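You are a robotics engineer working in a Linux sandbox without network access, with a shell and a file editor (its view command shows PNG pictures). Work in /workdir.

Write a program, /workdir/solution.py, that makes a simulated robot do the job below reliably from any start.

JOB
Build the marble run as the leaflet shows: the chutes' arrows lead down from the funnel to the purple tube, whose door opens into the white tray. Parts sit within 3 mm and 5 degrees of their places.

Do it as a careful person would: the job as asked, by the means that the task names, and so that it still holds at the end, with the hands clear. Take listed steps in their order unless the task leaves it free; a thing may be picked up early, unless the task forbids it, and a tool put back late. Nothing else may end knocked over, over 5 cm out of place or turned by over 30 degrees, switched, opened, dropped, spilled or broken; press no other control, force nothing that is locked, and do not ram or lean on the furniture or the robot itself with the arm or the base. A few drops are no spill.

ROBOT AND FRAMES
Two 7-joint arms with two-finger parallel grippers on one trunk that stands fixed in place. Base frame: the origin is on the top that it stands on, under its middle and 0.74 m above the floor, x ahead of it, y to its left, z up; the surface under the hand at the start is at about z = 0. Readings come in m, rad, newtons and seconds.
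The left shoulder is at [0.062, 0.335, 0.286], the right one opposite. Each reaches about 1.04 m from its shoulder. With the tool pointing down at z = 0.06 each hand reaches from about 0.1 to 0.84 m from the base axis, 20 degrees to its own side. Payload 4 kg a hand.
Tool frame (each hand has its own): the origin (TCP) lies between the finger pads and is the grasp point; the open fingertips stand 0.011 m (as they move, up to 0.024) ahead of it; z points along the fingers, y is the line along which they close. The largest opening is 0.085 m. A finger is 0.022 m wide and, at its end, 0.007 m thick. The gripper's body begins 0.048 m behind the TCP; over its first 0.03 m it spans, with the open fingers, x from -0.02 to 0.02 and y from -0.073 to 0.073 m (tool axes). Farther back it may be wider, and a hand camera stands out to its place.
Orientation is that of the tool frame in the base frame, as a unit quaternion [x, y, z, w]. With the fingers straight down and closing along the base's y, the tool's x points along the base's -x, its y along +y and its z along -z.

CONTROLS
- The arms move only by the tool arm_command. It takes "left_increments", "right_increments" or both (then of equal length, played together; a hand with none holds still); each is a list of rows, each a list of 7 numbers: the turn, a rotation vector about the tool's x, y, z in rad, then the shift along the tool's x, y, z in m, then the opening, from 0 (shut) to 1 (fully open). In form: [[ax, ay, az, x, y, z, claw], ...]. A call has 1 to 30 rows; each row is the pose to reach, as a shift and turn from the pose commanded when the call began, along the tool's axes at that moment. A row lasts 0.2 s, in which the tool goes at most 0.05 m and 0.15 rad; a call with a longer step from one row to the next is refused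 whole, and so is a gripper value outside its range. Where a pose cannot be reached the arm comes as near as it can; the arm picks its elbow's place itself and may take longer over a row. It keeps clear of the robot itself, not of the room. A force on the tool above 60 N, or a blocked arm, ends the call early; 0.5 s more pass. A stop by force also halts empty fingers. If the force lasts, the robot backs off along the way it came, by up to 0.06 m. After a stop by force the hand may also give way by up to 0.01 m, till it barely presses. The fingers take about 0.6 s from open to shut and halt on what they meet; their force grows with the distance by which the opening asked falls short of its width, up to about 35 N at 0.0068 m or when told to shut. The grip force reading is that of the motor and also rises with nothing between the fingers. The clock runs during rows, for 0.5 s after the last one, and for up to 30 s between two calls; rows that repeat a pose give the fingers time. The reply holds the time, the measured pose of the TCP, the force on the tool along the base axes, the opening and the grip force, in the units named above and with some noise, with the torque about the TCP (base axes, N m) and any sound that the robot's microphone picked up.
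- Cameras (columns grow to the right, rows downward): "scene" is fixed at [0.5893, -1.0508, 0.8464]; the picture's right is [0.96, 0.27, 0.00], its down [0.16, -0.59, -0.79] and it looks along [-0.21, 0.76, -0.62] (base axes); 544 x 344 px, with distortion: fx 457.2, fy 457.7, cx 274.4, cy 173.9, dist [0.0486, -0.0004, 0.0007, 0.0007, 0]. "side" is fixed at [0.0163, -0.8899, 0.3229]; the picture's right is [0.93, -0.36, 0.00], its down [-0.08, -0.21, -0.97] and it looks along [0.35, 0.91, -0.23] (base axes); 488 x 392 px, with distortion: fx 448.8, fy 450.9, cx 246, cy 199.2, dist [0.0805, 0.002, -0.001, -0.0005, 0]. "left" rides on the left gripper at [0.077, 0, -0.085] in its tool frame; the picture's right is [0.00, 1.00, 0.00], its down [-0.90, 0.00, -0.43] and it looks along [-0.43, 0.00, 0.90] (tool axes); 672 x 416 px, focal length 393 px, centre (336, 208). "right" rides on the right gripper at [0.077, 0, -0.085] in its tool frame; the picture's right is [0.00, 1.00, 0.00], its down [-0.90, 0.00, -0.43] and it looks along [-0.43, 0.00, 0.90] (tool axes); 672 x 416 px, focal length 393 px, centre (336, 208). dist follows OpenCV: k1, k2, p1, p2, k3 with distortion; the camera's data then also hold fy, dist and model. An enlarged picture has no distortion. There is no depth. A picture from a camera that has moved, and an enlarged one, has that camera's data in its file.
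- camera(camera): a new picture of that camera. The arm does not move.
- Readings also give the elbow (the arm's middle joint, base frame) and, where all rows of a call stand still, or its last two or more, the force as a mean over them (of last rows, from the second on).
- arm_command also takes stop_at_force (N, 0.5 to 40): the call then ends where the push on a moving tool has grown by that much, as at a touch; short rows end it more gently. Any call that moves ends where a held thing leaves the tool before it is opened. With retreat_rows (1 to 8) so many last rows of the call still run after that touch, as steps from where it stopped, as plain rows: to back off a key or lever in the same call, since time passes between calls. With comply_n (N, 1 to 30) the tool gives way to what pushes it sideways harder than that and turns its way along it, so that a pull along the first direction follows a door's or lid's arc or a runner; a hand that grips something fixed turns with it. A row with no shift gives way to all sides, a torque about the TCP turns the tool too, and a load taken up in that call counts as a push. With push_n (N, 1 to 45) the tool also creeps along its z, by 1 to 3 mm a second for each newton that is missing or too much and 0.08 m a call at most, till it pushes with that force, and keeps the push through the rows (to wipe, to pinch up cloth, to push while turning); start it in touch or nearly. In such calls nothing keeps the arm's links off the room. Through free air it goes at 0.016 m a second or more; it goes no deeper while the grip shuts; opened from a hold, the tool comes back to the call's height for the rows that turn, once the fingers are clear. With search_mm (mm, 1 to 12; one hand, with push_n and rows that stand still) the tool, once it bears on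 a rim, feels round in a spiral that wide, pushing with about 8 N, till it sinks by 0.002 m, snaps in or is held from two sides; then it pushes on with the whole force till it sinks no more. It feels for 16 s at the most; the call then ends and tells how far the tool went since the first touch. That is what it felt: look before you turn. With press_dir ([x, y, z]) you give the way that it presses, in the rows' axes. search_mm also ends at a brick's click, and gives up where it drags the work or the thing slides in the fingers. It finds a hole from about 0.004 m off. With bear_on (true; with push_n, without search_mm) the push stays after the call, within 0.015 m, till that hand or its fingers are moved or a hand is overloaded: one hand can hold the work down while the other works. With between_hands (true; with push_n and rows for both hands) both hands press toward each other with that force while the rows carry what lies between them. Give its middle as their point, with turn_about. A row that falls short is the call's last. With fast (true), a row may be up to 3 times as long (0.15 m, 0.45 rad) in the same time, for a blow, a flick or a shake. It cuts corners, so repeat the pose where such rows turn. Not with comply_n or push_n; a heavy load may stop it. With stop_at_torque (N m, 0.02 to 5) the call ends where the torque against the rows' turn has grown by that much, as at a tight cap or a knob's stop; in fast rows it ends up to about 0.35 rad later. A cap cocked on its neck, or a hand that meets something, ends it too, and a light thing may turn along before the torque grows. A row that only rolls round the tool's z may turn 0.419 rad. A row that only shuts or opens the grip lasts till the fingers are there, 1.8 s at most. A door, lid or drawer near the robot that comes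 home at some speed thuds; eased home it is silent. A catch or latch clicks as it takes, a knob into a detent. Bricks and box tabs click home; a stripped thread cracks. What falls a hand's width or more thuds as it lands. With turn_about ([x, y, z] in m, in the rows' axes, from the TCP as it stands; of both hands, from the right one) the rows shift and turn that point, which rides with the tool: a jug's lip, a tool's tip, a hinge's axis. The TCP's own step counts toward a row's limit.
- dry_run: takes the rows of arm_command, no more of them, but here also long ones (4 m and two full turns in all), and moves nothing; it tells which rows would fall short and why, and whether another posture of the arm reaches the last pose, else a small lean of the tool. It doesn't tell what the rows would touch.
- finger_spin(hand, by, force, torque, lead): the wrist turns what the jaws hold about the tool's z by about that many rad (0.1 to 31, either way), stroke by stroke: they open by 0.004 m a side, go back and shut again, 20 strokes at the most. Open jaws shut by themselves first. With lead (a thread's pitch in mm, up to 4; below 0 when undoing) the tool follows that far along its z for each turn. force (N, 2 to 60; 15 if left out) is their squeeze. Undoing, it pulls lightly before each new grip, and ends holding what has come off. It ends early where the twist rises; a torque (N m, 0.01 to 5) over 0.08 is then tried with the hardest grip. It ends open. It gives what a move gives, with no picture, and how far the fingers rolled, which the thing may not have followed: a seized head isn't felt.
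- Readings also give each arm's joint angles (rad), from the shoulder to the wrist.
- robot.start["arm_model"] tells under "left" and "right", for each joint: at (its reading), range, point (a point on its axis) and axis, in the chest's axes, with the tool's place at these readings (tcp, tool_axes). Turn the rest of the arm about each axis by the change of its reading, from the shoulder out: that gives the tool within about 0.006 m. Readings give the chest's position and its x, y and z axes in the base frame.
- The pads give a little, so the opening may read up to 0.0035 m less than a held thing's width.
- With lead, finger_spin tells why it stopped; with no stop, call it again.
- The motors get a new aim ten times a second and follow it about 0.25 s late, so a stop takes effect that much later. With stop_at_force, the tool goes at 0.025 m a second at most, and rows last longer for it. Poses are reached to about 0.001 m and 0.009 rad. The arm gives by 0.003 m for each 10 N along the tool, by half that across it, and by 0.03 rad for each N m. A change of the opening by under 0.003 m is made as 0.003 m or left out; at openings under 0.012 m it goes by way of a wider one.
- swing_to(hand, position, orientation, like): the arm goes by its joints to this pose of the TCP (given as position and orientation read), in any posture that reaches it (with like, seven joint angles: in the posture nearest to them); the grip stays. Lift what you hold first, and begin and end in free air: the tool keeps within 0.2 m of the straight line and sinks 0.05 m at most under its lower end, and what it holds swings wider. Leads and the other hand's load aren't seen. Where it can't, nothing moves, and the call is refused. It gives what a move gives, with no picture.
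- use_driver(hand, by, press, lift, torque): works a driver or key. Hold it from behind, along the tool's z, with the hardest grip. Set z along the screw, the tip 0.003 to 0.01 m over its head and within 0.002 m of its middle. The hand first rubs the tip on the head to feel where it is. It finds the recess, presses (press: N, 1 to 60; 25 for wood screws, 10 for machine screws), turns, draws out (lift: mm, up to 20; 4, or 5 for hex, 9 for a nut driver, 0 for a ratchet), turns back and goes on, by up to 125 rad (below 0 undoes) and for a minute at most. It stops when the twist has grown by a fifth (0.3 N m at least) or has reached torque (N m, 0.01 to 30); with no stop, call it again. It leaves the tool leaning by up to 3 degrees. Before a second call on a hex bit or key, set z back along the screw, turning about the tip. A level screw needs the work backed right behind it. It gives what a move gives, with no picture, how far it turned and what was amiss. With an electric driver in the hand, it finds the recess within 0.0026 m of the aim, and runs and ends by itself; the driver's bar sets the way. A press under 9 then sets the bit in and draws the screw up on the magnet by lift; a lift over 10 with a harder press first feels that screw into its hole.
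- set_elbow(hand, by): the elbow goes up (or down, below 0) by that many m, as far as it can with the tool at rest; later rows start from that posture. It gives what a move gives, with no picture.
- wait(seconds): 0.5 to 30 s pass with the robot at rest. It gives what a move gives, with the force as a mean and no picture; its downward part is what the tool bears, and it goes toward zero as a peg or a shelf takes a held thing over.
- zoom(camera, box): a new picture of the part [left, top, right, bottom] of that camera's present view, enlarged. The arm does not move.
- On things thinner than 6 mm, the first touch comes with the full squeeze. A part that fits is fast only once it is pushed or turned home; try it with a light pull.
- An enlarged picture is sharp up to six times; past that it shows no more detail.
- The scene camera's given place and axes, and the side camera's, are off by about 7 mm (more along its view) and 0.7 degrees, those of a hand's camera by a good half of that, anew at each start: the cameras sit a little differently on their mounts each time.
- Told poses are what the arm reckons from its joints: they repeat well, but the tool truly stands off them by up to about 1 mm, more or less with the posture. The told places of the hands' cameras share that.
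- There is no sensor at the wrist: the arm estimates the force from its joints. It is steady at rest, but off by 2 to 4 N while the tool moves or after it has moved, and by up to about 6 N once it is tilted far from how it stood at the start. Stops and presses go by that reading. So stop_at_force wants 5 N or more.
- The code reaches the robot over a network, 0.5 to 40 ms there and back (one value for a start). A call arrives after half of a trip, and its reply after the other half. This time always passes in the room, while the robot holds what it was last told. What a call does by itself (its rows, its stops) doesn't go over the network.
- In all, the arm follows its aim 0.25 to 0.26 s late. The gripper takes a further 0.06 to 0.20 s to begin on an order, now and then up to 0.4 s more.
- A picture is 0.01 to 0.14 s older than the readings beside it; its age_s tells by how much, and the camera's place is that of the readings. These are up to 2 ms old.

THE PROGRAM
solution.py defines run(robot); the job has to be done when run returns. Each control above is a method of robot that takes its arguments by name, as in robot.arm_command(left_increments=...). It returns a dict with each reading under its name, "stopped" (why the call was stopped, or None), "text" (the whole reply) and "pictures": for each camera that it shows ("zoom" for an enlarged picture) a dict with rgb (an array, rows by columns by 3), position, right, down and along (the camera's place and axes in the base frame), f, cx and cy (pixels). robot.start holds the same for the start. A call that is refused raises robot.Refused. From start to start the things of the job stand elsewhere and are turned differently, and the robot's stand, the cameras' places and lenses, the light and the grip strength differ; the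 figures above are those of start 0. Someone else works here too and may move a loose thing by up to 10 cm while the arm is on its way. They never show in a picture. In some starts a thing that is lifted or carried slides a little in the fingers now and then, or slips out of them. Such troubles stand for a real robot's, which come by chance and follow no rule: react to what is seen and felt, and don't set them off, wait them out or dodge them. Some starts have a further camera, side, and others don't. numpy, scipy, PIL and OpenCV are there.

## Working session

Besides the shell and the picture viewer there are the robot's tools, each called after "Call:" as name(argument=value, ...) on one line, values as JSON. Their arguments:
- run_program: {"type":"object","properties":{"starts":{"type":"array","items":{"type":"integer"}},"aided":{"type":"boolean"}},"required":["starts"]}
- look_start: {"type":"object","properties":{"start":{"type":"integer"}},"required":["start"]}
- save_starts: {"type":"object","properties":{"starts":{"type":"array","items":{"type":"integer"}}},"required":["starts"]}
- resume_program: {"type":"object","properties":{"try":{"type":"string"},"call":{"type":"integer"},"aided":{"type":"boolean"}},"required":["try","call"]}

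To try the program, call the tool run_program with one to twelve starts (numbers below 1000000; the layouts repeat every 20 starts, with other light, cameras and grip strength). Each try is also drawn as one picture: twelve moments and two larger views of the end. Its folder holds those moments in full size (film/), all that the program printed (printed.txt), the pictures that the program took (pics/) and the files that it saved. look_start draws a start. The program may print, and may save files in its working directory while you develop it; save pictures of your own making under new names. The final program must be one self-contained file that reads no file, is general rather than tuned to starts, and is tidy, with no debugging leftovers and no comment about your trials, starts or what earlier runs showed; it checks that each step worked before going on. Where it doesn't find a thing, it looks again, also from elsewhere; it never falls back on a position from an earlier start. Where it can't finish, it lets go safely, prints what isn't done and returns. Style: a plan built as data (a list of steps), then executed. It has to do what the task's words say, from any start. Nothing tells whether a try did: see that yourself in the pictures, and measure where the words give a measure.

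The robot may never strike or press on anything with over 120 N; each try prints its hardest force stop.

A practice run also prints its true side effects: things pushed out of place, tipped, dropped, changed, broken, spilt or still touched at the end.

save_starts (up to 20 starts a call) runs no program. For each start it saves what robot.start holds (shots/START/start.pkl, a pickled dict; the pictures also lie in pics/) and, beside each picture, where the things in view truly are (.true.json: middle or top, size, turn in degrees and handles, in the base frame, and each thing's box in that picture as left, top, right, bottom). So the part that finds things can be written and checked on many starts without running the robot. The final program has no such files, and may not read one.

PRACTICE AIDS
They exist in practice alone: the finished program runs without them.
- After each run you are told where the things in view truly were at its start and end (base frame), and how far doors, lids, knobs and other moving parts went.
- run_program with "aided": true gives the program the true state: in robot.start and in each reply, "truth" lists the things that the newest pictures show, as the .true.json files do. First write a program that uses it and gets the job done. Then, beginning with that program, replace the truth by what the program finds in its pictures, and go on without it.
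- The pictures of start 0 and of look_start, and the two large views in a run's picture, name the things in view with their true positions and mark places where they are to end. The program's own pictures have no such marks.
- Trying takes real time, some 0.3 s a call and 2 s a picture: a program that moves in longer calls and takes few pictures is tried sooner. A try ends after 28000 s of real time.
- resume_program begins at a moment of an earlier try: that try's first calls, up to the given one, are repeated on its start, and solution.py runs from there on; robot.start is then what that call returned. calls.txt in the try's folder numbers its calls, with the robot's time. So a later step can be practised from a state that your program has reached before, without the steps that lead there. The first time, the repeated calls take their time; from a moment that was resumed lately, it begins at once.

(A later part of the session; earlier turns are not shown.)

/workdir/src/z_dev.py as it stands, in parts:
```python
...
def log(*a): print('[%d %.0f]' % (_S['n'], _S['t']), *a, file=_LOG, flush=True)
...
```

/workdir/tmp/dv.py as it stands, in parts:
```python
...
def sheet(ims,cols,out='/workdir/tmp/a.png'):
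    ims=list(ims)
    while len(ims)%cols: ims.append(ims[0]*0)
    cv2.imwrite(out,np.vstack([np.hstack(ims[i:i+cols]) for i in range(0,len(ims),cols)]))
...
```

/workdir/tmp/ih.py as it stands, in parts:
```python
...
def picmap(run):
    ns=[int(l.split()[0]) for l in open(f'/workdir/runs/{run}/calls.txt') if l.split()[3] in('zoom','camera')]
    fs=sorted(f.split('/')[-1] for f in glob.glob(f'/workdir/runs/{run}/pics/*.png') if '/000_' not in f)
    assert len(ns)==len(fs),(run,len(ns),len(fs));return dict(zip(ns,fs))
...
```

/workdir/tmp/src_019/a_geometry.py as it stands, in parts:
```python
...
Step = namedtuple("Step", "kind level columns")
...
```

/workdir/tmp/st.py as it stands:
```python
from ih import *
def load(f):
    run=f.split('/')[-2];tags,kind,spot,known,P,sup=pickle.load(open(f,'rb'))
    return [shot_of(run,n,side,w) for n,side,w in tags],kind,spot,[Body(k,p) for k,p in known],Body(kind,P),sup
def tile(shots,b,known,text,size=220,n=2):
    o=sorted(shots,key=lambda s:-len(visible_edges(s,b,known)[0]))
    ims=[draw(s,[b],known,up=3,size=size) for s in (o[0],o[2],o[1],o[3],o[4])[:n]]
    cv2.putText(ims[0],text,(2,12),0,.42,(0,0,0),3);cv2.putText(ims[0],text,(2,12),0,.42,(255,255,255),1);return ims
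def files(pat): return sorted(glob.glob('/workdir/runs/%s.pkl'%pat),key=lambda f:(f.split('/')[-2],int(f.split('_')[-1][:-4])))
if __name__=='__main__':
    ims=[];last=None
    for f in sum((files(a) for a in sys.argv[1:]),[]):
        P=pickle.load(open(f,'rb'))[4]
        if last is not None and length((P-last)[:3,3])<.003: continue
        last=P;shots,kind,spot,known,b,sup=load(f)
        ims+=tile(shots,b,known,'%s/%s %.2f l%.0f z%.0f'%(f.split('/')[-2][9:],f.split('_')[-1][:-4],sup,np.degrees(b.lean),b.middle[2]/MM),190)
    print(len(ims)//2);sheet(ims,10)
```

View /workdir/tmp/a.png

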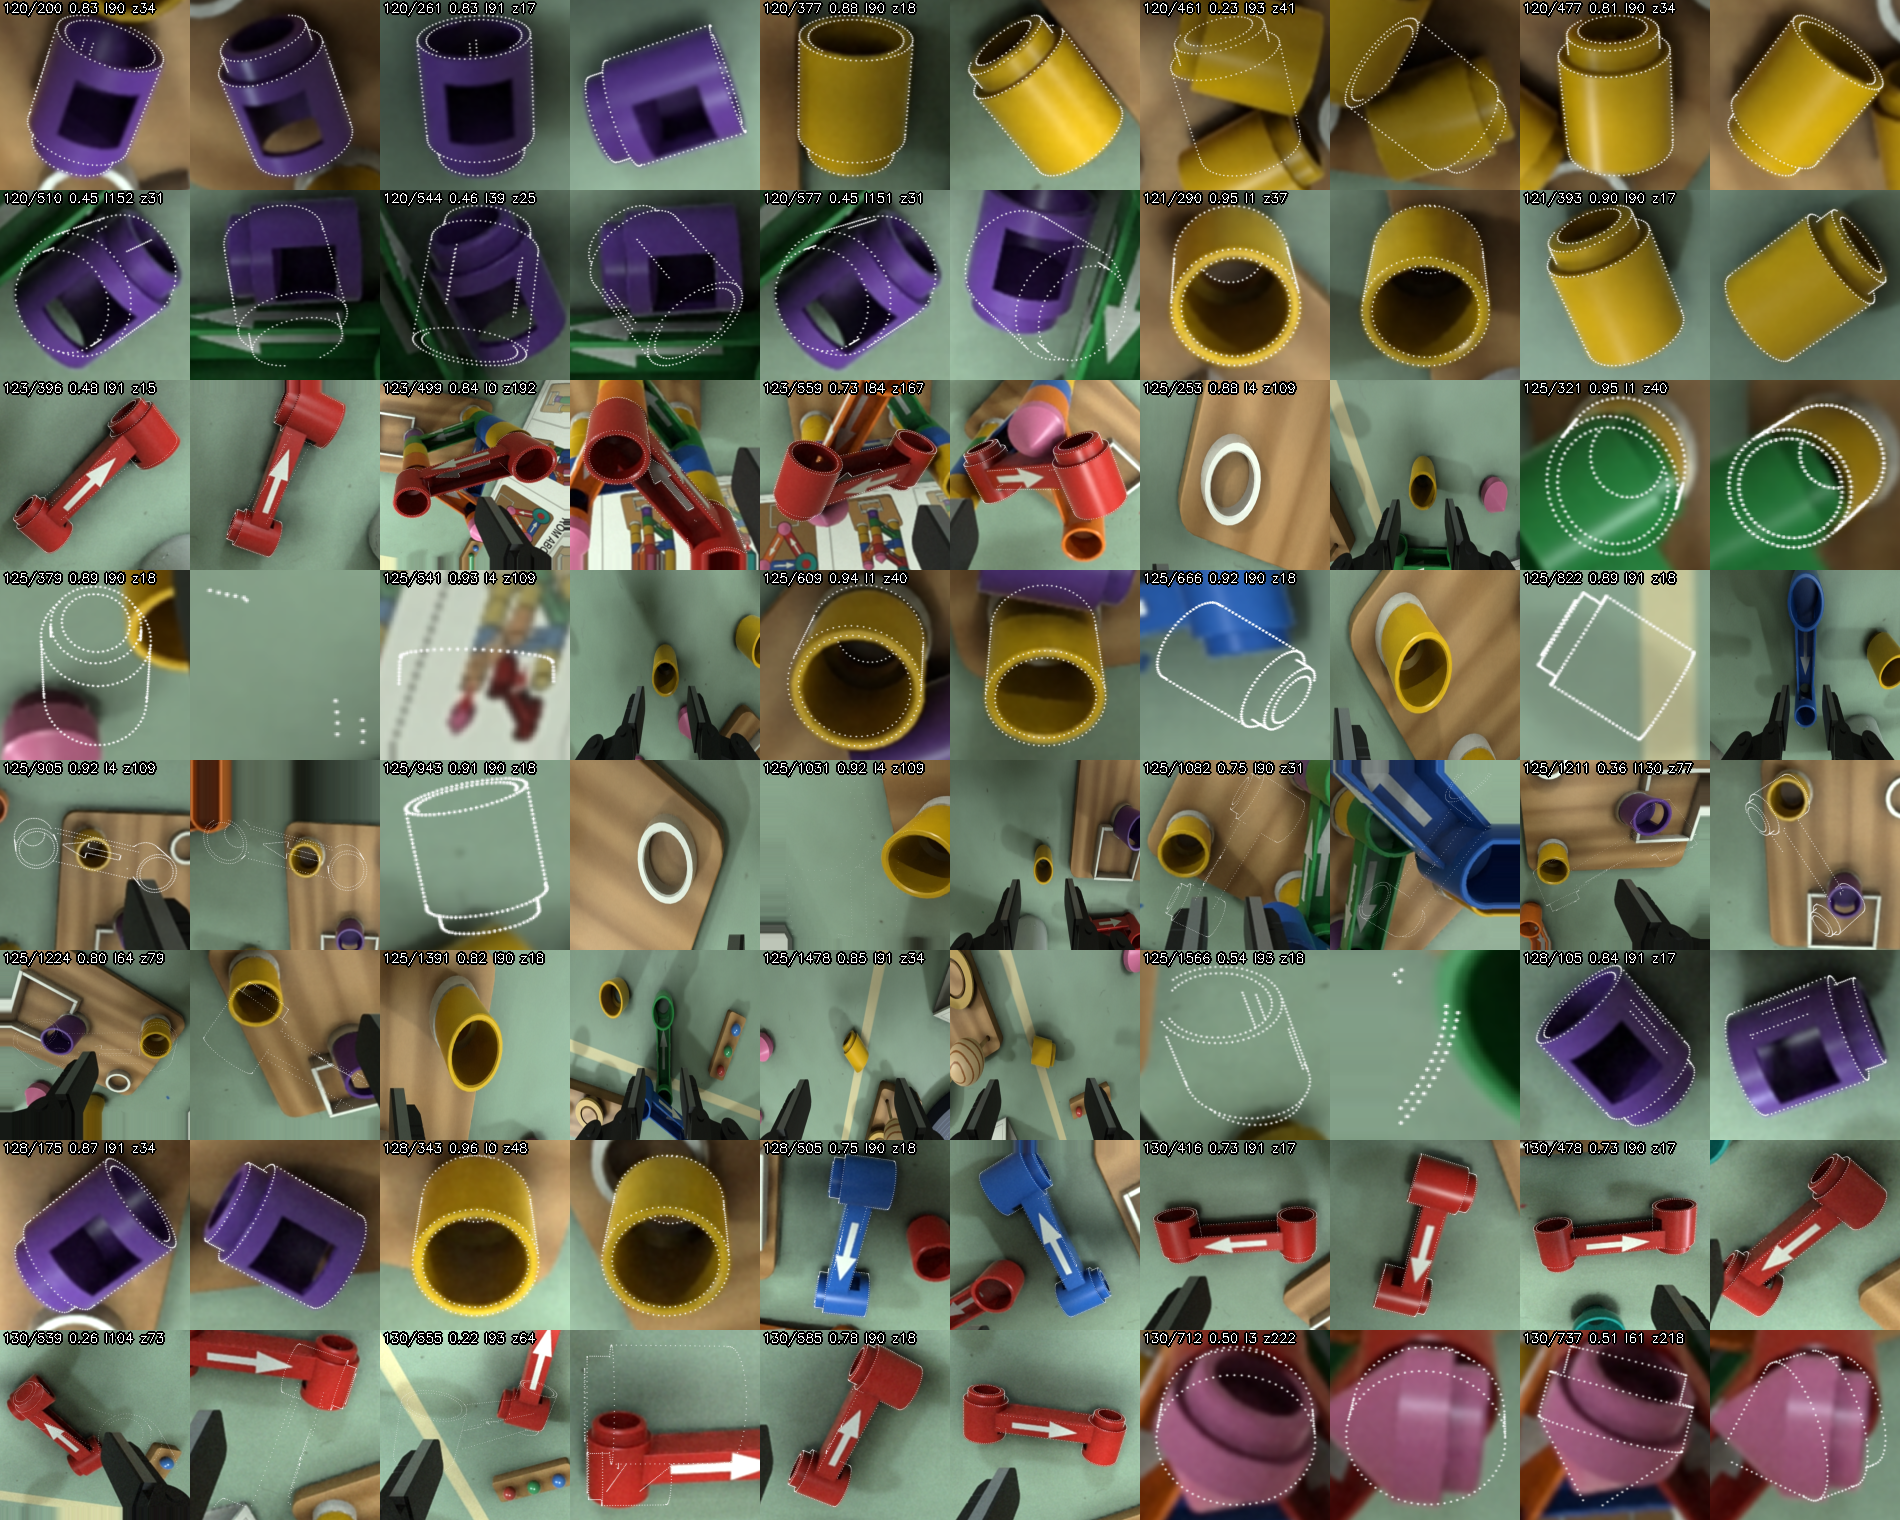

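```bash
cd /workdir && sed -n 108,135p runs/021_start120/calls.txt | cut -c1-200; awk -F'[][ ]' '$2>=111 && $2<=130' runs/021_start120/log.txt | cut -c1-170; ls runs/021_start125/pics | tail -5; ls runs/021_start125/pics | wc -l
sed -i "s/fs=sorted(f.split('\/')\[-1\] for f in glob.glob(f'\/workdir\/runs\/{run}\/pics\/\*.png') if '\/000_' not in f)/fs=sorted((f.split('\/')[-1] for f in glob.glob(f'\/workdir\/runs\/{run}\/pics\/*.png') if '\/000_' not in f),key=lambda f:int(f.split('_')[0]))/" tmp/ih.py
cat > tmp/pp.py <<'EOF'
from ih import *
run=sys.argv[1];a,b=map(int,sys.argv[2:4]);M=picmap(run);ims=[]
for n in M:
    if a<=n<=b:
        im=cv2.resize(cv2.imread(f'/workdir/runs/{run}/pics/{M[n]}'),(448,277),interpolation=cv2.INTER_AREA);cv2.putText(im,str(n),(4,18),0,.6,(0,0,255),2);ims.append(im)
print(len(ims));sheet(ims,4)
EOF
cd tmp && python3 pp.py 021_start120 104 134
```

```text
108 201.0 s zoom
109 204.2 s arm_command
110 205.0 s set_elbow
111 205.0 s camera
112 207.6 s arm_command
113 209.5 s arm_command
114 210.8 s arm_command
115 213.6 s arm_command
116 213.6 s zoom
117 215.7 s arm_command
118 216.9 s arm_command
119 216.9 s zoom
120 218.5 s arm_command
121 220.1 s arm_command
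122 221.4 s arm_command
123 221.5 s zoom
124 223.5 s arm_command
125 223.5 s zoom
126 227.5 s arm_command
127 227.6 s camera
128 231.6 s arm_command
129 231.7 s zoom
130 233.1 s arm_command
131 234.6 s arm_command
132 238.8 s arm_command
133 240.3 s arm_command
134 240.3 s camera
135 242.3 s arm_command
[111 205]     fit yellow tube d(tool) [-0.23 -0.02 -0.  ] r [0. 0. 0.] sup 0.88
[111 205] pick left cost 0.56 yaw 150 tilt 0 
[114 211] picked w 0.0359
[116 214]     fit yellow tube d(tool) [ 0.13 -0.01 -6.  ] r [-0.    0.29 -0.  ] sup 0.87
[116 214]     fit yellow tube d(tool) [ 0.1   0.   -0.02] r [ 0.    0.15 -0.  ] sup 0.87
[116 214]     fit yellow tube d(tool) [ 0.08  0.   -2.95] r [0.   0.25 0.  ] sup 0.87
[116 214]     fit yellow tube d(tool) [-2.7   0.09  0.55] r [0.   2.52 0.  ] sup 0.61
[116 214]     fit yellow tube d(tool) [-2.88  0.02 -2.09] r [0.  2.6 0. ] sup 0.64
[116 214]     fit yellow tube d(tool) [-3.61 -0.17 -2.84] r [-0.    3.63  0.  ] sup 0.64
[116 214]     fit yellow tube d(tool) [-7.06 -0.17 -2.34] r [ 0.   -3.26 -0.  ] sup 0.41
[116 214]     fit yellow tube d(tool) [-0.04 -0.01 -0.01] r [ 0.   -0.13  0.  ] sup 0.87
[116 214]     best 0.89 0.55 0.58 0.57 0.35 yellow tube [418.6 -74.9  79.2] yaw 24.2 lean 0.1
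[116 214]   load [ 0.09 -0.11 39.66] [-0.1  -0.22] 
[118 214] DROP yellow tube [0.4188, -0.0746, 0.0688]
[118 217]     cmd [ -0.77   0.25 -11.34] f [ 0.84  1.63 -0.45]  
[119 217]     fit yellow tube d(tool) [3.43 0.25 6.1 ] r [-0.    0.86 -0.  ] sup 0.82
[119 217]     fit yellow tube d(tool) [2.47 1.08 1.94] r [-0.   -4.43  0.  ] sup 0.31
[119 217]     fit yellow tube d(tool) [5.26 0.78 2.41] r [-0.   -1.95 -0.  ] sup 0.60
[119 217]     fit yellow tube d(tool) [4.58 0.49 2.72] r [-0.   -0.28 -0.  ] sup 0.65
[119 217]     fit yellow tube d(tool) [3.55 0.28 2.9 ] r [-0.    0.77 -0.  ] sup 0.85
[119 217]     fit yellow tube d(tool) [3.3  0.26 0.17] r [-0.   0.8 -0. ] sup 0.83
[119 217]     fit yellow tube d(tool) [ 3.28  0.26 -2.76] r [-0.    0.92 -0.  ] sup 0.84
[119 217]     fit yellow tube d(tool) [-0.12 -0.02  0.14] r [-0.  0. -0.] sup 0.85
[119 217]     best 0.23 0.24 0.55 0.60 0.81 0.79 0.80 0.80 yellow tube [417.4 -74.1  39.5] yaw 24.3 lean 0.4
[119 217]   load [ 2.3  -0.09 51.27] [-0.66 -0.22] SLID
[119 217]   INSERT [ 1.26 -0.05  0.28]
[123 221]     fit yellow rim d(tool) [ 1.2   0.42 -0.  ] r [-0. -0. -0.] sup 1.00
[125 224]     fit yellow rim d(tool) [1.37 0.38 0.01] r [ 0.  0. -0.] sup 0.98
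[125 224]   CHECK [-1.26  0.42 -0.05]
[125 224]   SITS yellow tube True
[125 224] ===== Step(kind='green chute', level=1, columns=('left', 'tray'))
[127 228] inspect left green chute [365.  196.8  22. ] yaw -76.7 lean 0.0 -> ('green chute [365.3 196.5  22. ] yaw -76.2 lean 0.0', [0.96])
[129 232]     fit yellow rim d(tool) [ 0.08 -0.45 -0.  ] r [-0. -0. -0.] sup 0.11
[129 232]     fit purple rim d(tool) [-11.95   1.2    0.04] r [-0. -0. -0.] sup 0.29
[129 232]   seat None
[129 232] TROUBLE advance the seat of the green chute is not where it was
[129 232] RECOVER (2,)
994_left.png
996_left.json
996_left.png
999_left.json
999_left.png
898
11
```

View /workdir/tmp/a.png

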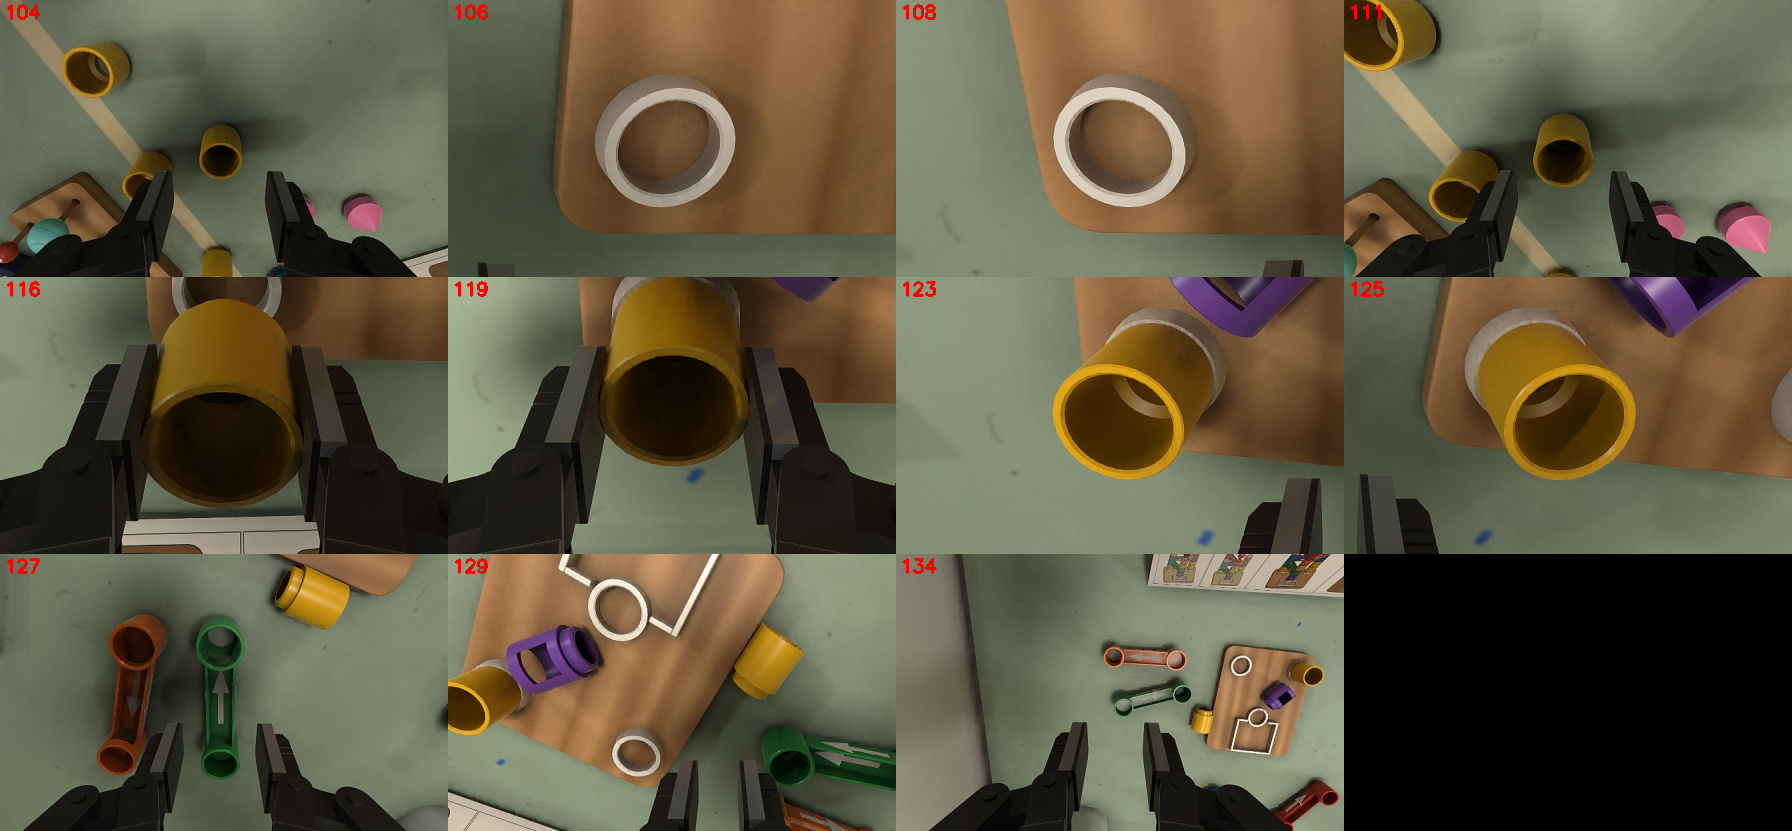

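View /workdir/runs/021_start120/film.png

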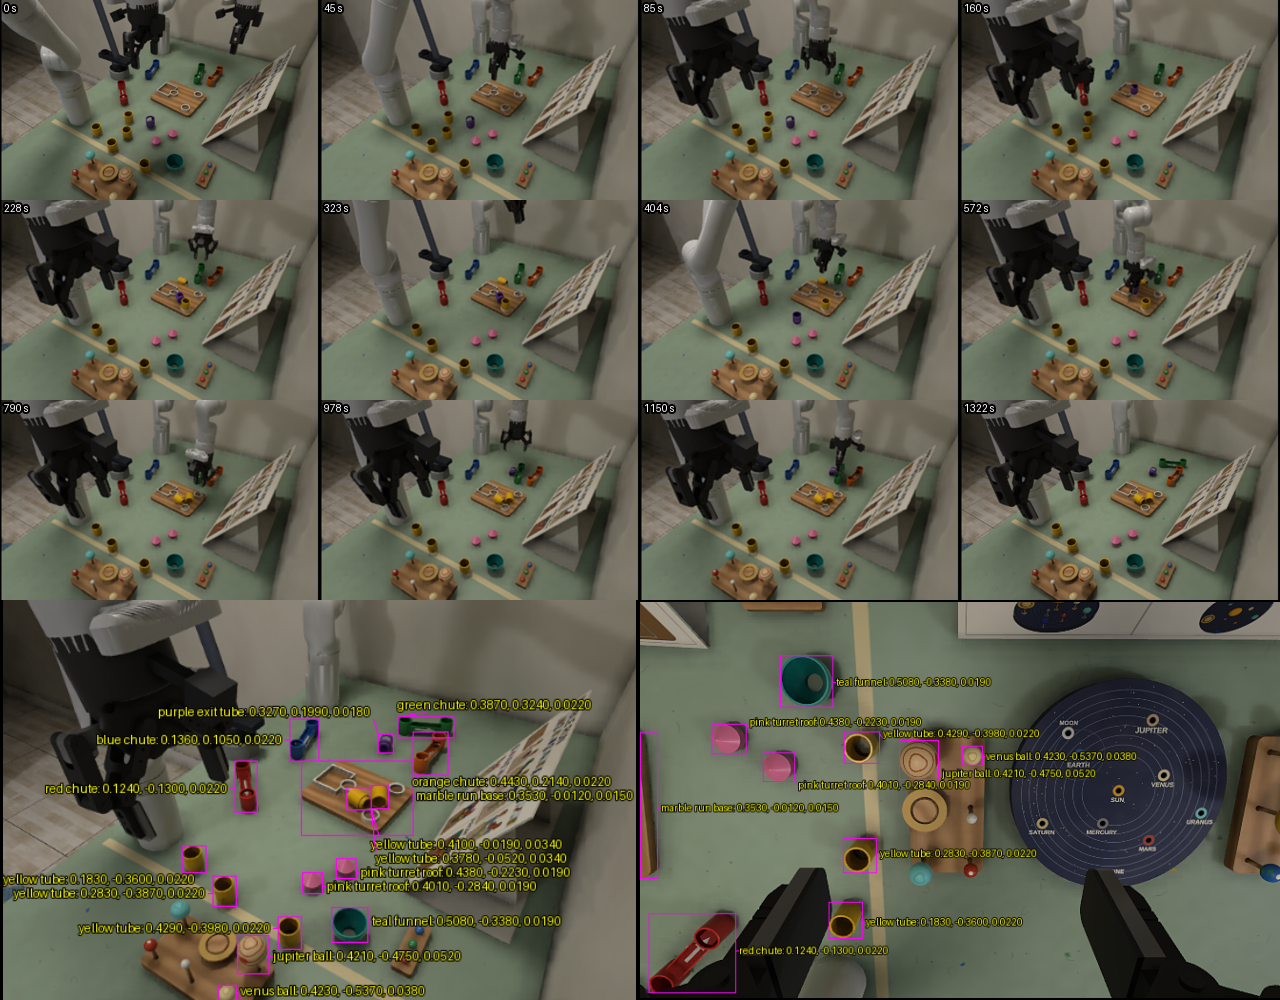

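```bash
cd /workdir && cat > tmp/l2.sh <<'EOF'
#!/bin/sh
grep -E "TROUBLE|STRAY|ROOM|PUT|DROP|via|END|$2NOTHING" /workdir/runs/$1/log.txt | grep -v "held thing left" | sed -e "s/Step(kind=//; s/ yaw [-0-9.]* lean/ l/; s/ spot .*//; s/\.[0-9]\? / /g; s/  */ /g" | cut -c1-${3:-110}
EOF
chmod +x tmp/l2.sh; tmp/l2.sh 021_start125 "DOOR|" | head -120
```

```text
[91 201] DOOR 2.1
[161 305] DOOR 1.8
[200 378] DROP blue chute [0.2868, 0.3646, 0.1497]
[218 408] DROP blue chute [0.3551, 0.1405, 0.1661]
[226 427] TROUBLE advance the blue chute does not sit in its place
[253 484] STRAY blue chute [369 214 108.8] l 4 0.88
[253 484] ROOM blue chute [369 214 108.8] l 4.1
[264 531] PUT yellow tube [ 335 -151 22 ] l 0 tilt -0
[264 531] ROOM blue chute [369 214 108.8] l 4.1
[278 567] PUT green chute [ 431 -194 22 ] l 0 tilt 12
[278 567] ROOM blue chute [369 214 108.8] l 4.1
[292 595] PUT yellow tube [339 6 22 ] l 0 tilt 0
[292 595] ROOM blue chute [369 214 108.8] l 4.1
[292 595] TROUBLE make_room no hand can take the yellow tube off the tower
[321 658] STRAY yellow tube [358 198 40.1] l 1 0.95
[324 667] pick left cost 0.58 yaw 124 tilt 0 via w 36 tip [ 0 -0 16.]
[333 684] PUT yellow tube [ 239 -129 22 ] l 0 tilt -1
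[347 702] DROP yellow tube [0.3633, 0.1379, 0.1535]
[379 773] STRAY yellow tube [374 3 18.3] l 90 0.89
[383 792] pick left cost 7.07 yaw 30 tilt -36 via w 44 tip [ 7 -10 22.]
[395 816] PUT yellow tube [ 253 -191 18 ] l 90 tilt 36
[404 840] pick right cost 3.05 yaw 122 tilt -45 via w 36 tip [-0 -7 20.]
[415 862] PUT yellow tube [ 263 -108 22 ] l 0 tilt 45
[489 978] DOOR 1.5
[514 1017] TROUBLE inspect the blue chute is not plain to see where it was
[541 1079] STRAY blue chute [369 215 108.8] l 4 0.93
[541 1079] ROOM blue chute [369 215 108.8] l 4.1
[553 1128] PUT yellow tube [ 193 -103 22 ] l 0 tilt -1
[553 1128] ROOM blue chute [369 215 108.8] l 4.1
[567 1162] PUT green chute [ 431 -194 22 ] l 0 tilt 12
[567 1162] ROOM blue chute [369 215 108.8] l 4.1
[581 1189] PUT yellow tube [339 6 22 ] l 0 tilt -0
[581 1189] ROOM blue chute [369 215 108.8] l 4.1
[581 1189] TROUBLE make_room no hand can take the yellow tube off the tower
[609 1252] STRAY yellow tube [358 198 40.1] l 1 0.94
[612 1265] pick left cost 0.58 yaw 118 tilt 0 via w 36 tip [ 0 -0 16.]
[621 1282] PUT yellow tube [ 209 -196 22 ] l 0 tilt -0
[634 1299] DROP yellow tube [0.3673, 0.0971, 0.1532]
[666 1369] STRAY yellow tube [446 29 18.1] l 90 0.92
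[666 1369] ROOM yellow tube [446 29 18.1] l 90.5
[666 1369] TROUBLE make_room no hand can take the yellow tube where it is
[674 1412] pick left cost 0.89 yaw -122 tilt 0 via w 36 tip [ 0 -14 30.]
[684 1430] PUT yellow tube [ 197 -244 18 ] l 90 tilt -1
[691 1448] pick left cost 2.52 yaw -134 tilt 45 via w 36 tip [-0 -7 20.]
[703 1472] PUT yellow tube [ 242 -180 22 ] l 0 tilt -45
[776 1585] DOOR 0.8
[789 1600] DROP yellow tube [0.3627, 0.0092, 0.1551]
[822 1674] STRAY yellow tube [ 431 -231 17.9] l 91 0.89
[825 1698] pick right cost 3.64 yaw 147 tilt 24 via w 44 tip [ 7 -10 22.]
[837 1718] PUT yellow tube [ 405 -167 18 ] l 90 tilt -33
[843 1744] pick left cost 3.01 yaw 174 tilt -45 via w 36 tip [ 0 -7 20.]
[854 1767] PUT yellow tube [442 13 22 ] l 0 tilt 45
[878 1799] TROUBLE inspect the blue chute is not plain to see where it was
[905 1862] STRAY blue chute [373 205 108.9] l 4 0.92
[905 1862] ROOM blue chute [373 205 108.9] l 4.2
[912 1900] DROP yellow tube [0.3513, -0.0961, 0.1544]
[943 1972] STRAY yellow tube [423 4 18.1] l 90 0.91
[947 1995] pick left cost 2.89 yaw -71 tilt 0 via w 44 tip [-8 -9 22.]
[959 2017] PUT yellow tube [ 341 -164 18 ] l 90 tilt 43
[965 2047] pick right cost 2.55 yaw -14 tilt -36 via w 36 tip [-0 -9 22.]
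[977 2066] PUT yellow tube [ 413 -168 22 ] l 0 tilt 54
[1002 2111] TROUBLE inspect the blue chute is not plain to see where it was
[1031 2176] STRAY blue chute [373 205 108.9] l 4 0.92
[1031 2176] ROOM blue chute [373 205 108.9] l 4.1
[1043 2225] PUT yellow tube [ 335 -151 22 ] l 0 tilt -1
[1043 2225] ROOM blue chute [373 205 108.9] l 4.1
[1052 2247] DROP green chute [0.3824, 0.0753, 0.1514]
[1082 2320] STRAY green chute [357 124 31 ] l 89 0.75
[1082 2320] ROOM green chute [357 124 31 ] l 89.9
[1093 2368] PUT yellow tube [ 193 -183 22 ] l 0 tilt -1
[1098 2384] pick right cost 4.50 yaw 86 tilt 12 via w 29 tip [55 -9 -4.]
[1110 2404] PUT green chute [ 444 -174 18 ] l 90 tilt 15
[1139 2453] pick right cost 3.30 yaw 158 tilt -36 via w 36 tip [-55 -7 42.]
[1151 2479] PUT green chute [ 397 -120 22 ] l 0 tilt 53
[1173 2518] DROP green chute [0.3089, 0.173, 0.1281]
[1183 2541] TROUBLE advance the green chute does not sit in its place
[1211 2607] STRAY green chute [306 180 76.5] l 129 0.36
[1224 2653] STRAY green chute [307 178 78.8] l 64 0.80
[1229 2691] pick right cost 3.19 yaw 117 tilt -12 via w 36 tip [55 -7 42.]
[1241 2714] PUT green chute [ 413 -168 22 ] l 0 tilt 52
[1274 2769] DOOR 7.6
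[1285 2788] PUT green chute [ 414 -144 22 ] l 0 tilt 0
[1301 2814] PUT purple tube [313 -28 22 ] l 0 tilt -0
[1301 2814] TROUBLE advance the door did not face the tray
[1318 2834] DROP purple tube [0.2612, 0.1459, 0.0682]
[1330 2854] DOOR 5.8
[1344 2880] PUT purple tube [313 -28 22 ] l 0 tilt -0
[1344 2880] TROUBLE advance the door did not face the tray
[1360 2899] DROP purple tube [0.3012, 0.0447, 0.1542]
[1391 2968] STRAY purple tube [228 17 17.7] l 90 0.82
[1391 2968] ROOM purple tube [228 17 17.7] l 90.5
[1393 2992] pick right cost 1.31 yaw 120 tilt 0 via w 36 tip [ 0 0 10.]
[1402 3008] PUT pink roof [320 -3 19 ] l 0 tilt -0
[1406 3021] pick left cost 4.83 yaw -136 tilt -36 via w 36 tip [ 6 6 22.]
[1420 3044] PUT purple tube [290 -79 22 ] l 0 tilt 54
[1440 3072] DROP purple tube [0.2622, 0.1446, 0.0686]
[1440 3077] TROUBLE insert the purple tube left the fingers over its seat
[1449 3093] TROUBLE advance the purple tube does not sit in its place
[1478 3159] STRAY purple tube [347 162 34 ] l 90 0.85
[1478 3159] ROOM purple tube [347 162 34 ] l 90.5
[1481 3175] TROUBLE make_room the yellow tube is no longer where it was
[1485 3181] ROOM purple tube [346 162 32 ] l 90.0
[1492 3200] DROP yellow tube [0.2904, -0.0839, 0.0939]
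[1499 3220] pick right cost 11.95 yaw 156 tilt 45 via w 36 tip [-0 2 32.]
[1511 3245] PUT purple tube [ 277 -143 22 ] l 0 tilt -45
[1535 3285] DROP purple tube [0.2923, 0.042, 0.154]
[1566 3357] STRAY purple tube [196 41 17.7] l 93 0.54
[1570 3376] pick right cost 5.95 yaw 16 tilt -0 via w 36 tip [-0 3 30.]
[1580 3393] PUT purple tube [275 308 18 ] l 90 tilt 3
[1584 3402] ROOM purple tube [287 310 18 ] l 90.0
[1584 3402] TROUBLE make_room no hand can take the purple tube where it is
[1588 3413] ROOM purple tube [287 310 18 ] l 90.0
[1588 3413] TROUBLE make_room no hand can take the purple tube where it is
[1592 3422] ROOM purple tube [287 310 18 ] l 90.0
[1592 3422] TROUBLE make_room no hand can take the purple tube where it is
[1596 3433] ROOM purple tube [288 309 18 ] l 90.0
[1596 3433] TROUBLE make_room no hand can take the purple tube where it is
[1600 3443] ROOM purple tube [288 310 18 ] l 90.0
[1600 3443] TROUBLE make_room no hand can take the purple tube where it is
[1604 3453] ROOM purple tube [287 310 18 ] l 90.0
```

```bash
cd /workdir/tmp && sed -i 's/sheet(ims,10)/sheet(ims,8)/' st.py && python3 st.py "021_start125/stray_*"
```

```text
16
```

```bash
cd /workdir && wc -l src/* && cat mk.sh && cat src/g_plan.py
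```

```text
  131 src/a_geometry.py
  158 src/b_shapes.py
  270 src/c_vision.py
  158 src/d_arm.py
  240 src/e_find.py
  332 src/f_bench.py
  185 src/g_plan.py
  347 src/h_build.py
   88 src/z_dev.py
 1909 total
#!/bin/sh
cd /workdir; if [ "$1" = final ]; then cat src/[a-y]_*.py > solution.py; else cat src/[a-z]_*.py > solution.py; fi; python3 -m py_compile solution.py; wc -l solution.py
# ---------------------------------------------------------------------------- choosing grasps

# Width between the fingers, height of the gripped point, and how far the fingertips reach past it.
HOLDS = {"tube": (0.036, 0.030, 0.014), "chute": (0.026, 0.022, 0.012),
         "roof": (0.036, 0.0145, 0.005), "funnel": (0.0565, 0.032, 0.012)}
TILTS = np.radians([0, 12, -12, 24, -24, 36, -36, 45, -45, 54, 62])
PLAY = 0.012  # how much wider than a part the fingers open
HOVER = 0.068
Grasp = namedtuple("Grasp", "arm tool width body goals final cost", defaults=(False, 0.0))


def hovers(tools):
    """The two poses over each tool pose from which the camera sees past the fingers to the seat."""
    above = shifted(tools, Z * HOVER)
    above[..., :2, 3] -= tools[..., :2, 2] * np.where(tools[..., 2:3, 0] > 0, 0.12, 0.05)
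    return np.array([above @ pose(place=Y * aside) for aside in (-0.068, 0.068)])


def across_grips(body, yaws):
    """Those tool axes, each with its tilt, whose fingers close square to the part's axis."""
    options = [(pointing(yaw, tilt), abs(tilt)) for yaw, tilt in itertools.product(yaws, TILTS)]
    return [(axes, tilt) for axes, tilt in options if abs(axes[:, 1] @ body.pose[:3, 2]) < 0.2]


def side_grips(body, final):
    """Grips on the part's sides: tool axes, the fingertips' place, the width and how awkward it is."""
    width, height, full = HOLDS[body.form]
    door_in_view = final and body.shape is EXIT
    if door_in_view:
        yaws = heading(-body.pose[:, 0]) + np.linspace(-0.5, 0.5, 5)
    elif body.form == "chute":
        yaws = [] if body.fallen else heading(body.pose[:, 0]) + YAWS[::12]
    else:
        yaws = heading(body.pose[:, 2]) + YAWS
    floor = body.corners[:, 2].min() + (0.003 if body.fallen else 0.0095)
    depths = [full] if final or body.stands else [full, 0.003, 0, -0.003]
    for (axes, tilt), (shallow, past) in itertools.product(across_grips(body, yaws), enumerate(depths)):
        tip = apply(body.pose, Z * height) + axes[:, 2] * past
        tip[2] = max(tip[2], floor + 0.011 * np.sin(tilt))
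        yield axes, tip, width, 2 * tilt + 1.5 * shallow + 3 * door_in_view * (axes[:, 1] @ body.pose[:3, 0]) ** 2


def end_grips(chute):
    """Grips on a chute's mouth or spigot. With these it can also be rolled over."""
    yaw = heading(chute.pose[:, 2 if np.sin(chute.lean) > 0.2 else 1])
    for end, (axes, tilt) in itertools.product(CHUTE.axes, across_grips(chute, yaw + YAWS[::12])):
        *aside, up = axes[:, 2] @ chute.pose[:3, :3]
        slant = 0.011 * length(aside)
        width, height = (0.036, 0.033 + slant) if up < 0.1 else (0.0294, 0.007 - slant)
        yield axes, apply(chute.pose, end + (*np.multiply(aside, 0.009), height)), width, 1 + 2 * tilt


def lengthwise_grips(tube):
    """Grips on both ends of a tube that lies."""
    for aside, tilt in itertools.product((-1, 1), TILTS):
        axes = pointing(heading(tube.pose[:, 2]) + aside * np.pi / 2, tilt)
        yield axes, tube.middle + axes[:, 2] * 0.012, TUBE.height, 2 + 2 * abs(tilt)


def grips(body, final=True):
    """Tool poses, widths and costs of the part's grips. A final grip is one with which it can be built in."""
    found = list(side_grips(body, final))
    if body.form == "chute" and not final:
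        found += end_grips(body)
    if body.form == "tube" and abs(np.cos(body.lean)) < 0.15:
        found += lengthwise_grips(body)
    rows = [(pose(axes, tip - axes[:, 2] * fingertip(width)), width, cost) for axes, tip, width, cost in found]
    return [np.array(column) for column in zip(*rows)]


def cheapest(costs, surcharge, limit=np.inf):
    """The lowest cost plus surcharge under the limit, and its index. Surcharges are worked out on demand."""
    lowest, best = np.inf, None
    for index in np.argsort(costs):
        if costs[index] >= min(lowest, limit):
            break
        total = costs[index] + surcharge(index)
        if total < min(lowest, limit):
            lowest, best = total, index
    return lowest, best


class Planner(Bench):
    def goal_poses(self, step):
        goal = self.goal(step)
        return np.array([goal.spun(yaw).pose for yaw in (YAWS if goal.round else [0])])

    def crowding(self, tool, width, bodies, wish=0.001):
        """What speaks against the open hand being there; infinite where it would hit something."""
        local = gripper_points(width + PLAY)
        points = apply(tool, local)
        margins = 0.1 * np.clip(length(local) - 0.04, 0, 0.08)
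        gap = (self.clearance(points, bodies) - margins).min()
        if gap < 0.001 or (points[:, 2] - margins).min() < 0.002:
            return np.inf
        low = points[points[:, 2] < CARRY][::3]
        wider = low + 0.008 * unit((low - tool[:3, 3]) * (1, 1, 0))
        return 3 * max(0, 1 - gap / wish) ** 2 + self.doubt(np.vstack([low, wider])).sum() / 25

    def placing_crowding(self, tool, width, bodies):
        gap = min(self.surroundings(apply(view, gripper_points(width + PLAY))).min() for view in hovers(tool))
        return self.crowding(tool, width, bodies) if gap > 0.008 else np.inf

    def placing_strain(self, arm, tools, start):
        roll = np.abs(arm.posture(tools)[..., 6] - arm.posture(start)[..., None, 6])
        lean = np.arccos(np.clip(-tools[..., 2, 2], -1, 1))
        costs = self.strain(arm, np.array([tools, *hovers(tools)])).max(0) + 0.08 * roll + 0.5 * lean
        return np.where((lean < 1.1) & (np.abs(tools[..., 2, 1]) < 0.25), costs, np.inf)

    def best_goal(self, grasp):
        """The best of the grasp's goals; or None."""
        tools, others = grasp.goals @ inverse(grasp.body.pose) @ grasp.tool, self.neighbours(grasp.body)
        _, index = cheapest(self.placing_strain(grasp.arm, tools, grasp.tool),
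                            lambda index: self.placing_crowding(tools[index], grasp.width, others))
        return None if index is None else grasp.goals[index]

    def arms_grasp(self, arm, body, goals, final, limit):
        tools, widths, costs = grips(body, final)
        costs += self.strain(arm, np.array([tools, shifted(tools, Z * CARRY)])).max(0)
        costs += 0.08 * np.abs(arm.posture(tools)[:, 6] - arm.joints[6]) + length(body.middle - arm.pose[:3, 3])
        tools, widths, costs = (column[costs < limit] for column in (tools, widths, costs))
        placing = goals @ (inverse(body.pose) @ tools)[:, None]
        strains, others = self.placing_strain(arm, placing, tools), self.neighbours(body)

        def surcharge(index):
            taking = self.crowding(tools[index], widths[index], others, 0.015)
            setting, _ = cheapest(strains[index] - strains[index].min() + taking,
                                  lambda goal: self.placing_crowding(placing[index, goal], widths[index], others))
            return setting

        cost, index = cheapest(costs + strains.min(1, initial=np.inf), surcharge, limit)
        return None if index is None else Grasp(arm, tools[index], widths[index], body, goals, final, cost)

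    def best_grasp(self, bodies, goals, final=True):
        """The best way to take one of the bodies so that the same arm can set it at one of the goals; or None."""
        best = None
        for body, arm in itertools.product(bodies, self.arms):
            best = self.arms_grasp(arm, body, goals, final, best.cost if best else np.inf) or best
        return best

    def free_poses(self, body, roll):
        """Poses in which the part could rest on bare table with room around it."""
        cell, corner = 0.01, np.array([0, -0.5, 0])
        places = corner + grid(np.arange(65), np.arange(105), [0.5])[:, :, 0] * cell
        bare = ~ndimage.binary_opening(self.doubt(places) > 0, np.ones((2, 2)))
        bare &= self.clearance(places, self.neighbours(body)) > 0
        room = ndimage.distance_transform_edt(bare).T * cell
        dice = np.random.default_rng(0)
        spots = dice.uniform((0.12, -0.35, -np.pi), (self.depths.min() - 0.04, 0.45, np.pi), (1500, 3))
        rests = itertools.cycle([resting(body.kind, side * roll, 0, (0, 0, 0)).pose for side in (1, -1)])
        poses = np.array([pose(turn(Z, yaw), (x, y, 0)) @ next(rests) for x, y, yaw in spots])
        gaps = np.array([lookup(room, (apply(rest, body.shape.corners) - corner)[:, :2] / cell).min() for rest in poses])
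        order = np.argsort(0.05 * length(spots[:, :2] - MIDDLE) - np.minimum(gaps, 0.05))
        return poses[order[gaps[order] > 0.015][:80]]

    def stopovers(self, body, roll, goals):
        """Places on the table from which the part, resting that way, is easily taken to one of the goals."""
        onward = [self.best_grasp([Body(body.kind, rest)], goals, final=roll == 0)
                  for rest in self.free_poses(body, roll)]
        onward = sorted(filter(None, onward), key=lambda grasp: grasp.cost)[:30]
        return np.reshape([grasp.body.pose for grasp in onward if grasp.cost < onward[0].cost + 0.8], (-1, 4, 4))

    def covered(self, body):
        """Whether the tower is in the way of lifting the part."""
        raised = body.corners + Z * np.arange(0.025, 0.2, 0.012)[:, None, None]
        return any(part.distance(raised).min() < -0.001 for part in self.built)

    def route(self, body, goals, astray=False):
        """The first grasp on the part's way to one of the goals; or None.

        Where no arm can do it well in one go, the part is set down in between, and a fallen
        part is turned a quarter toward upright each time."""
        if self.covered(body):
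            return None
        direct = None if astray or body.fallen else self.best_grasp([body], goals)
        if direct and direct.cost < 2.6:
            return direct
        for roll in [0, np.pi / 2, np.pi][:1 + body.fallen + (body.lean > 2.5)]:
            goals = self.stopovers(body, roll, goals)
            grasp = self.best_grasp([body], goals, final=False)
            if grasp and not (direct and direct.cost < grasp.cost + 0.8):
                return grasp
        return direct
```

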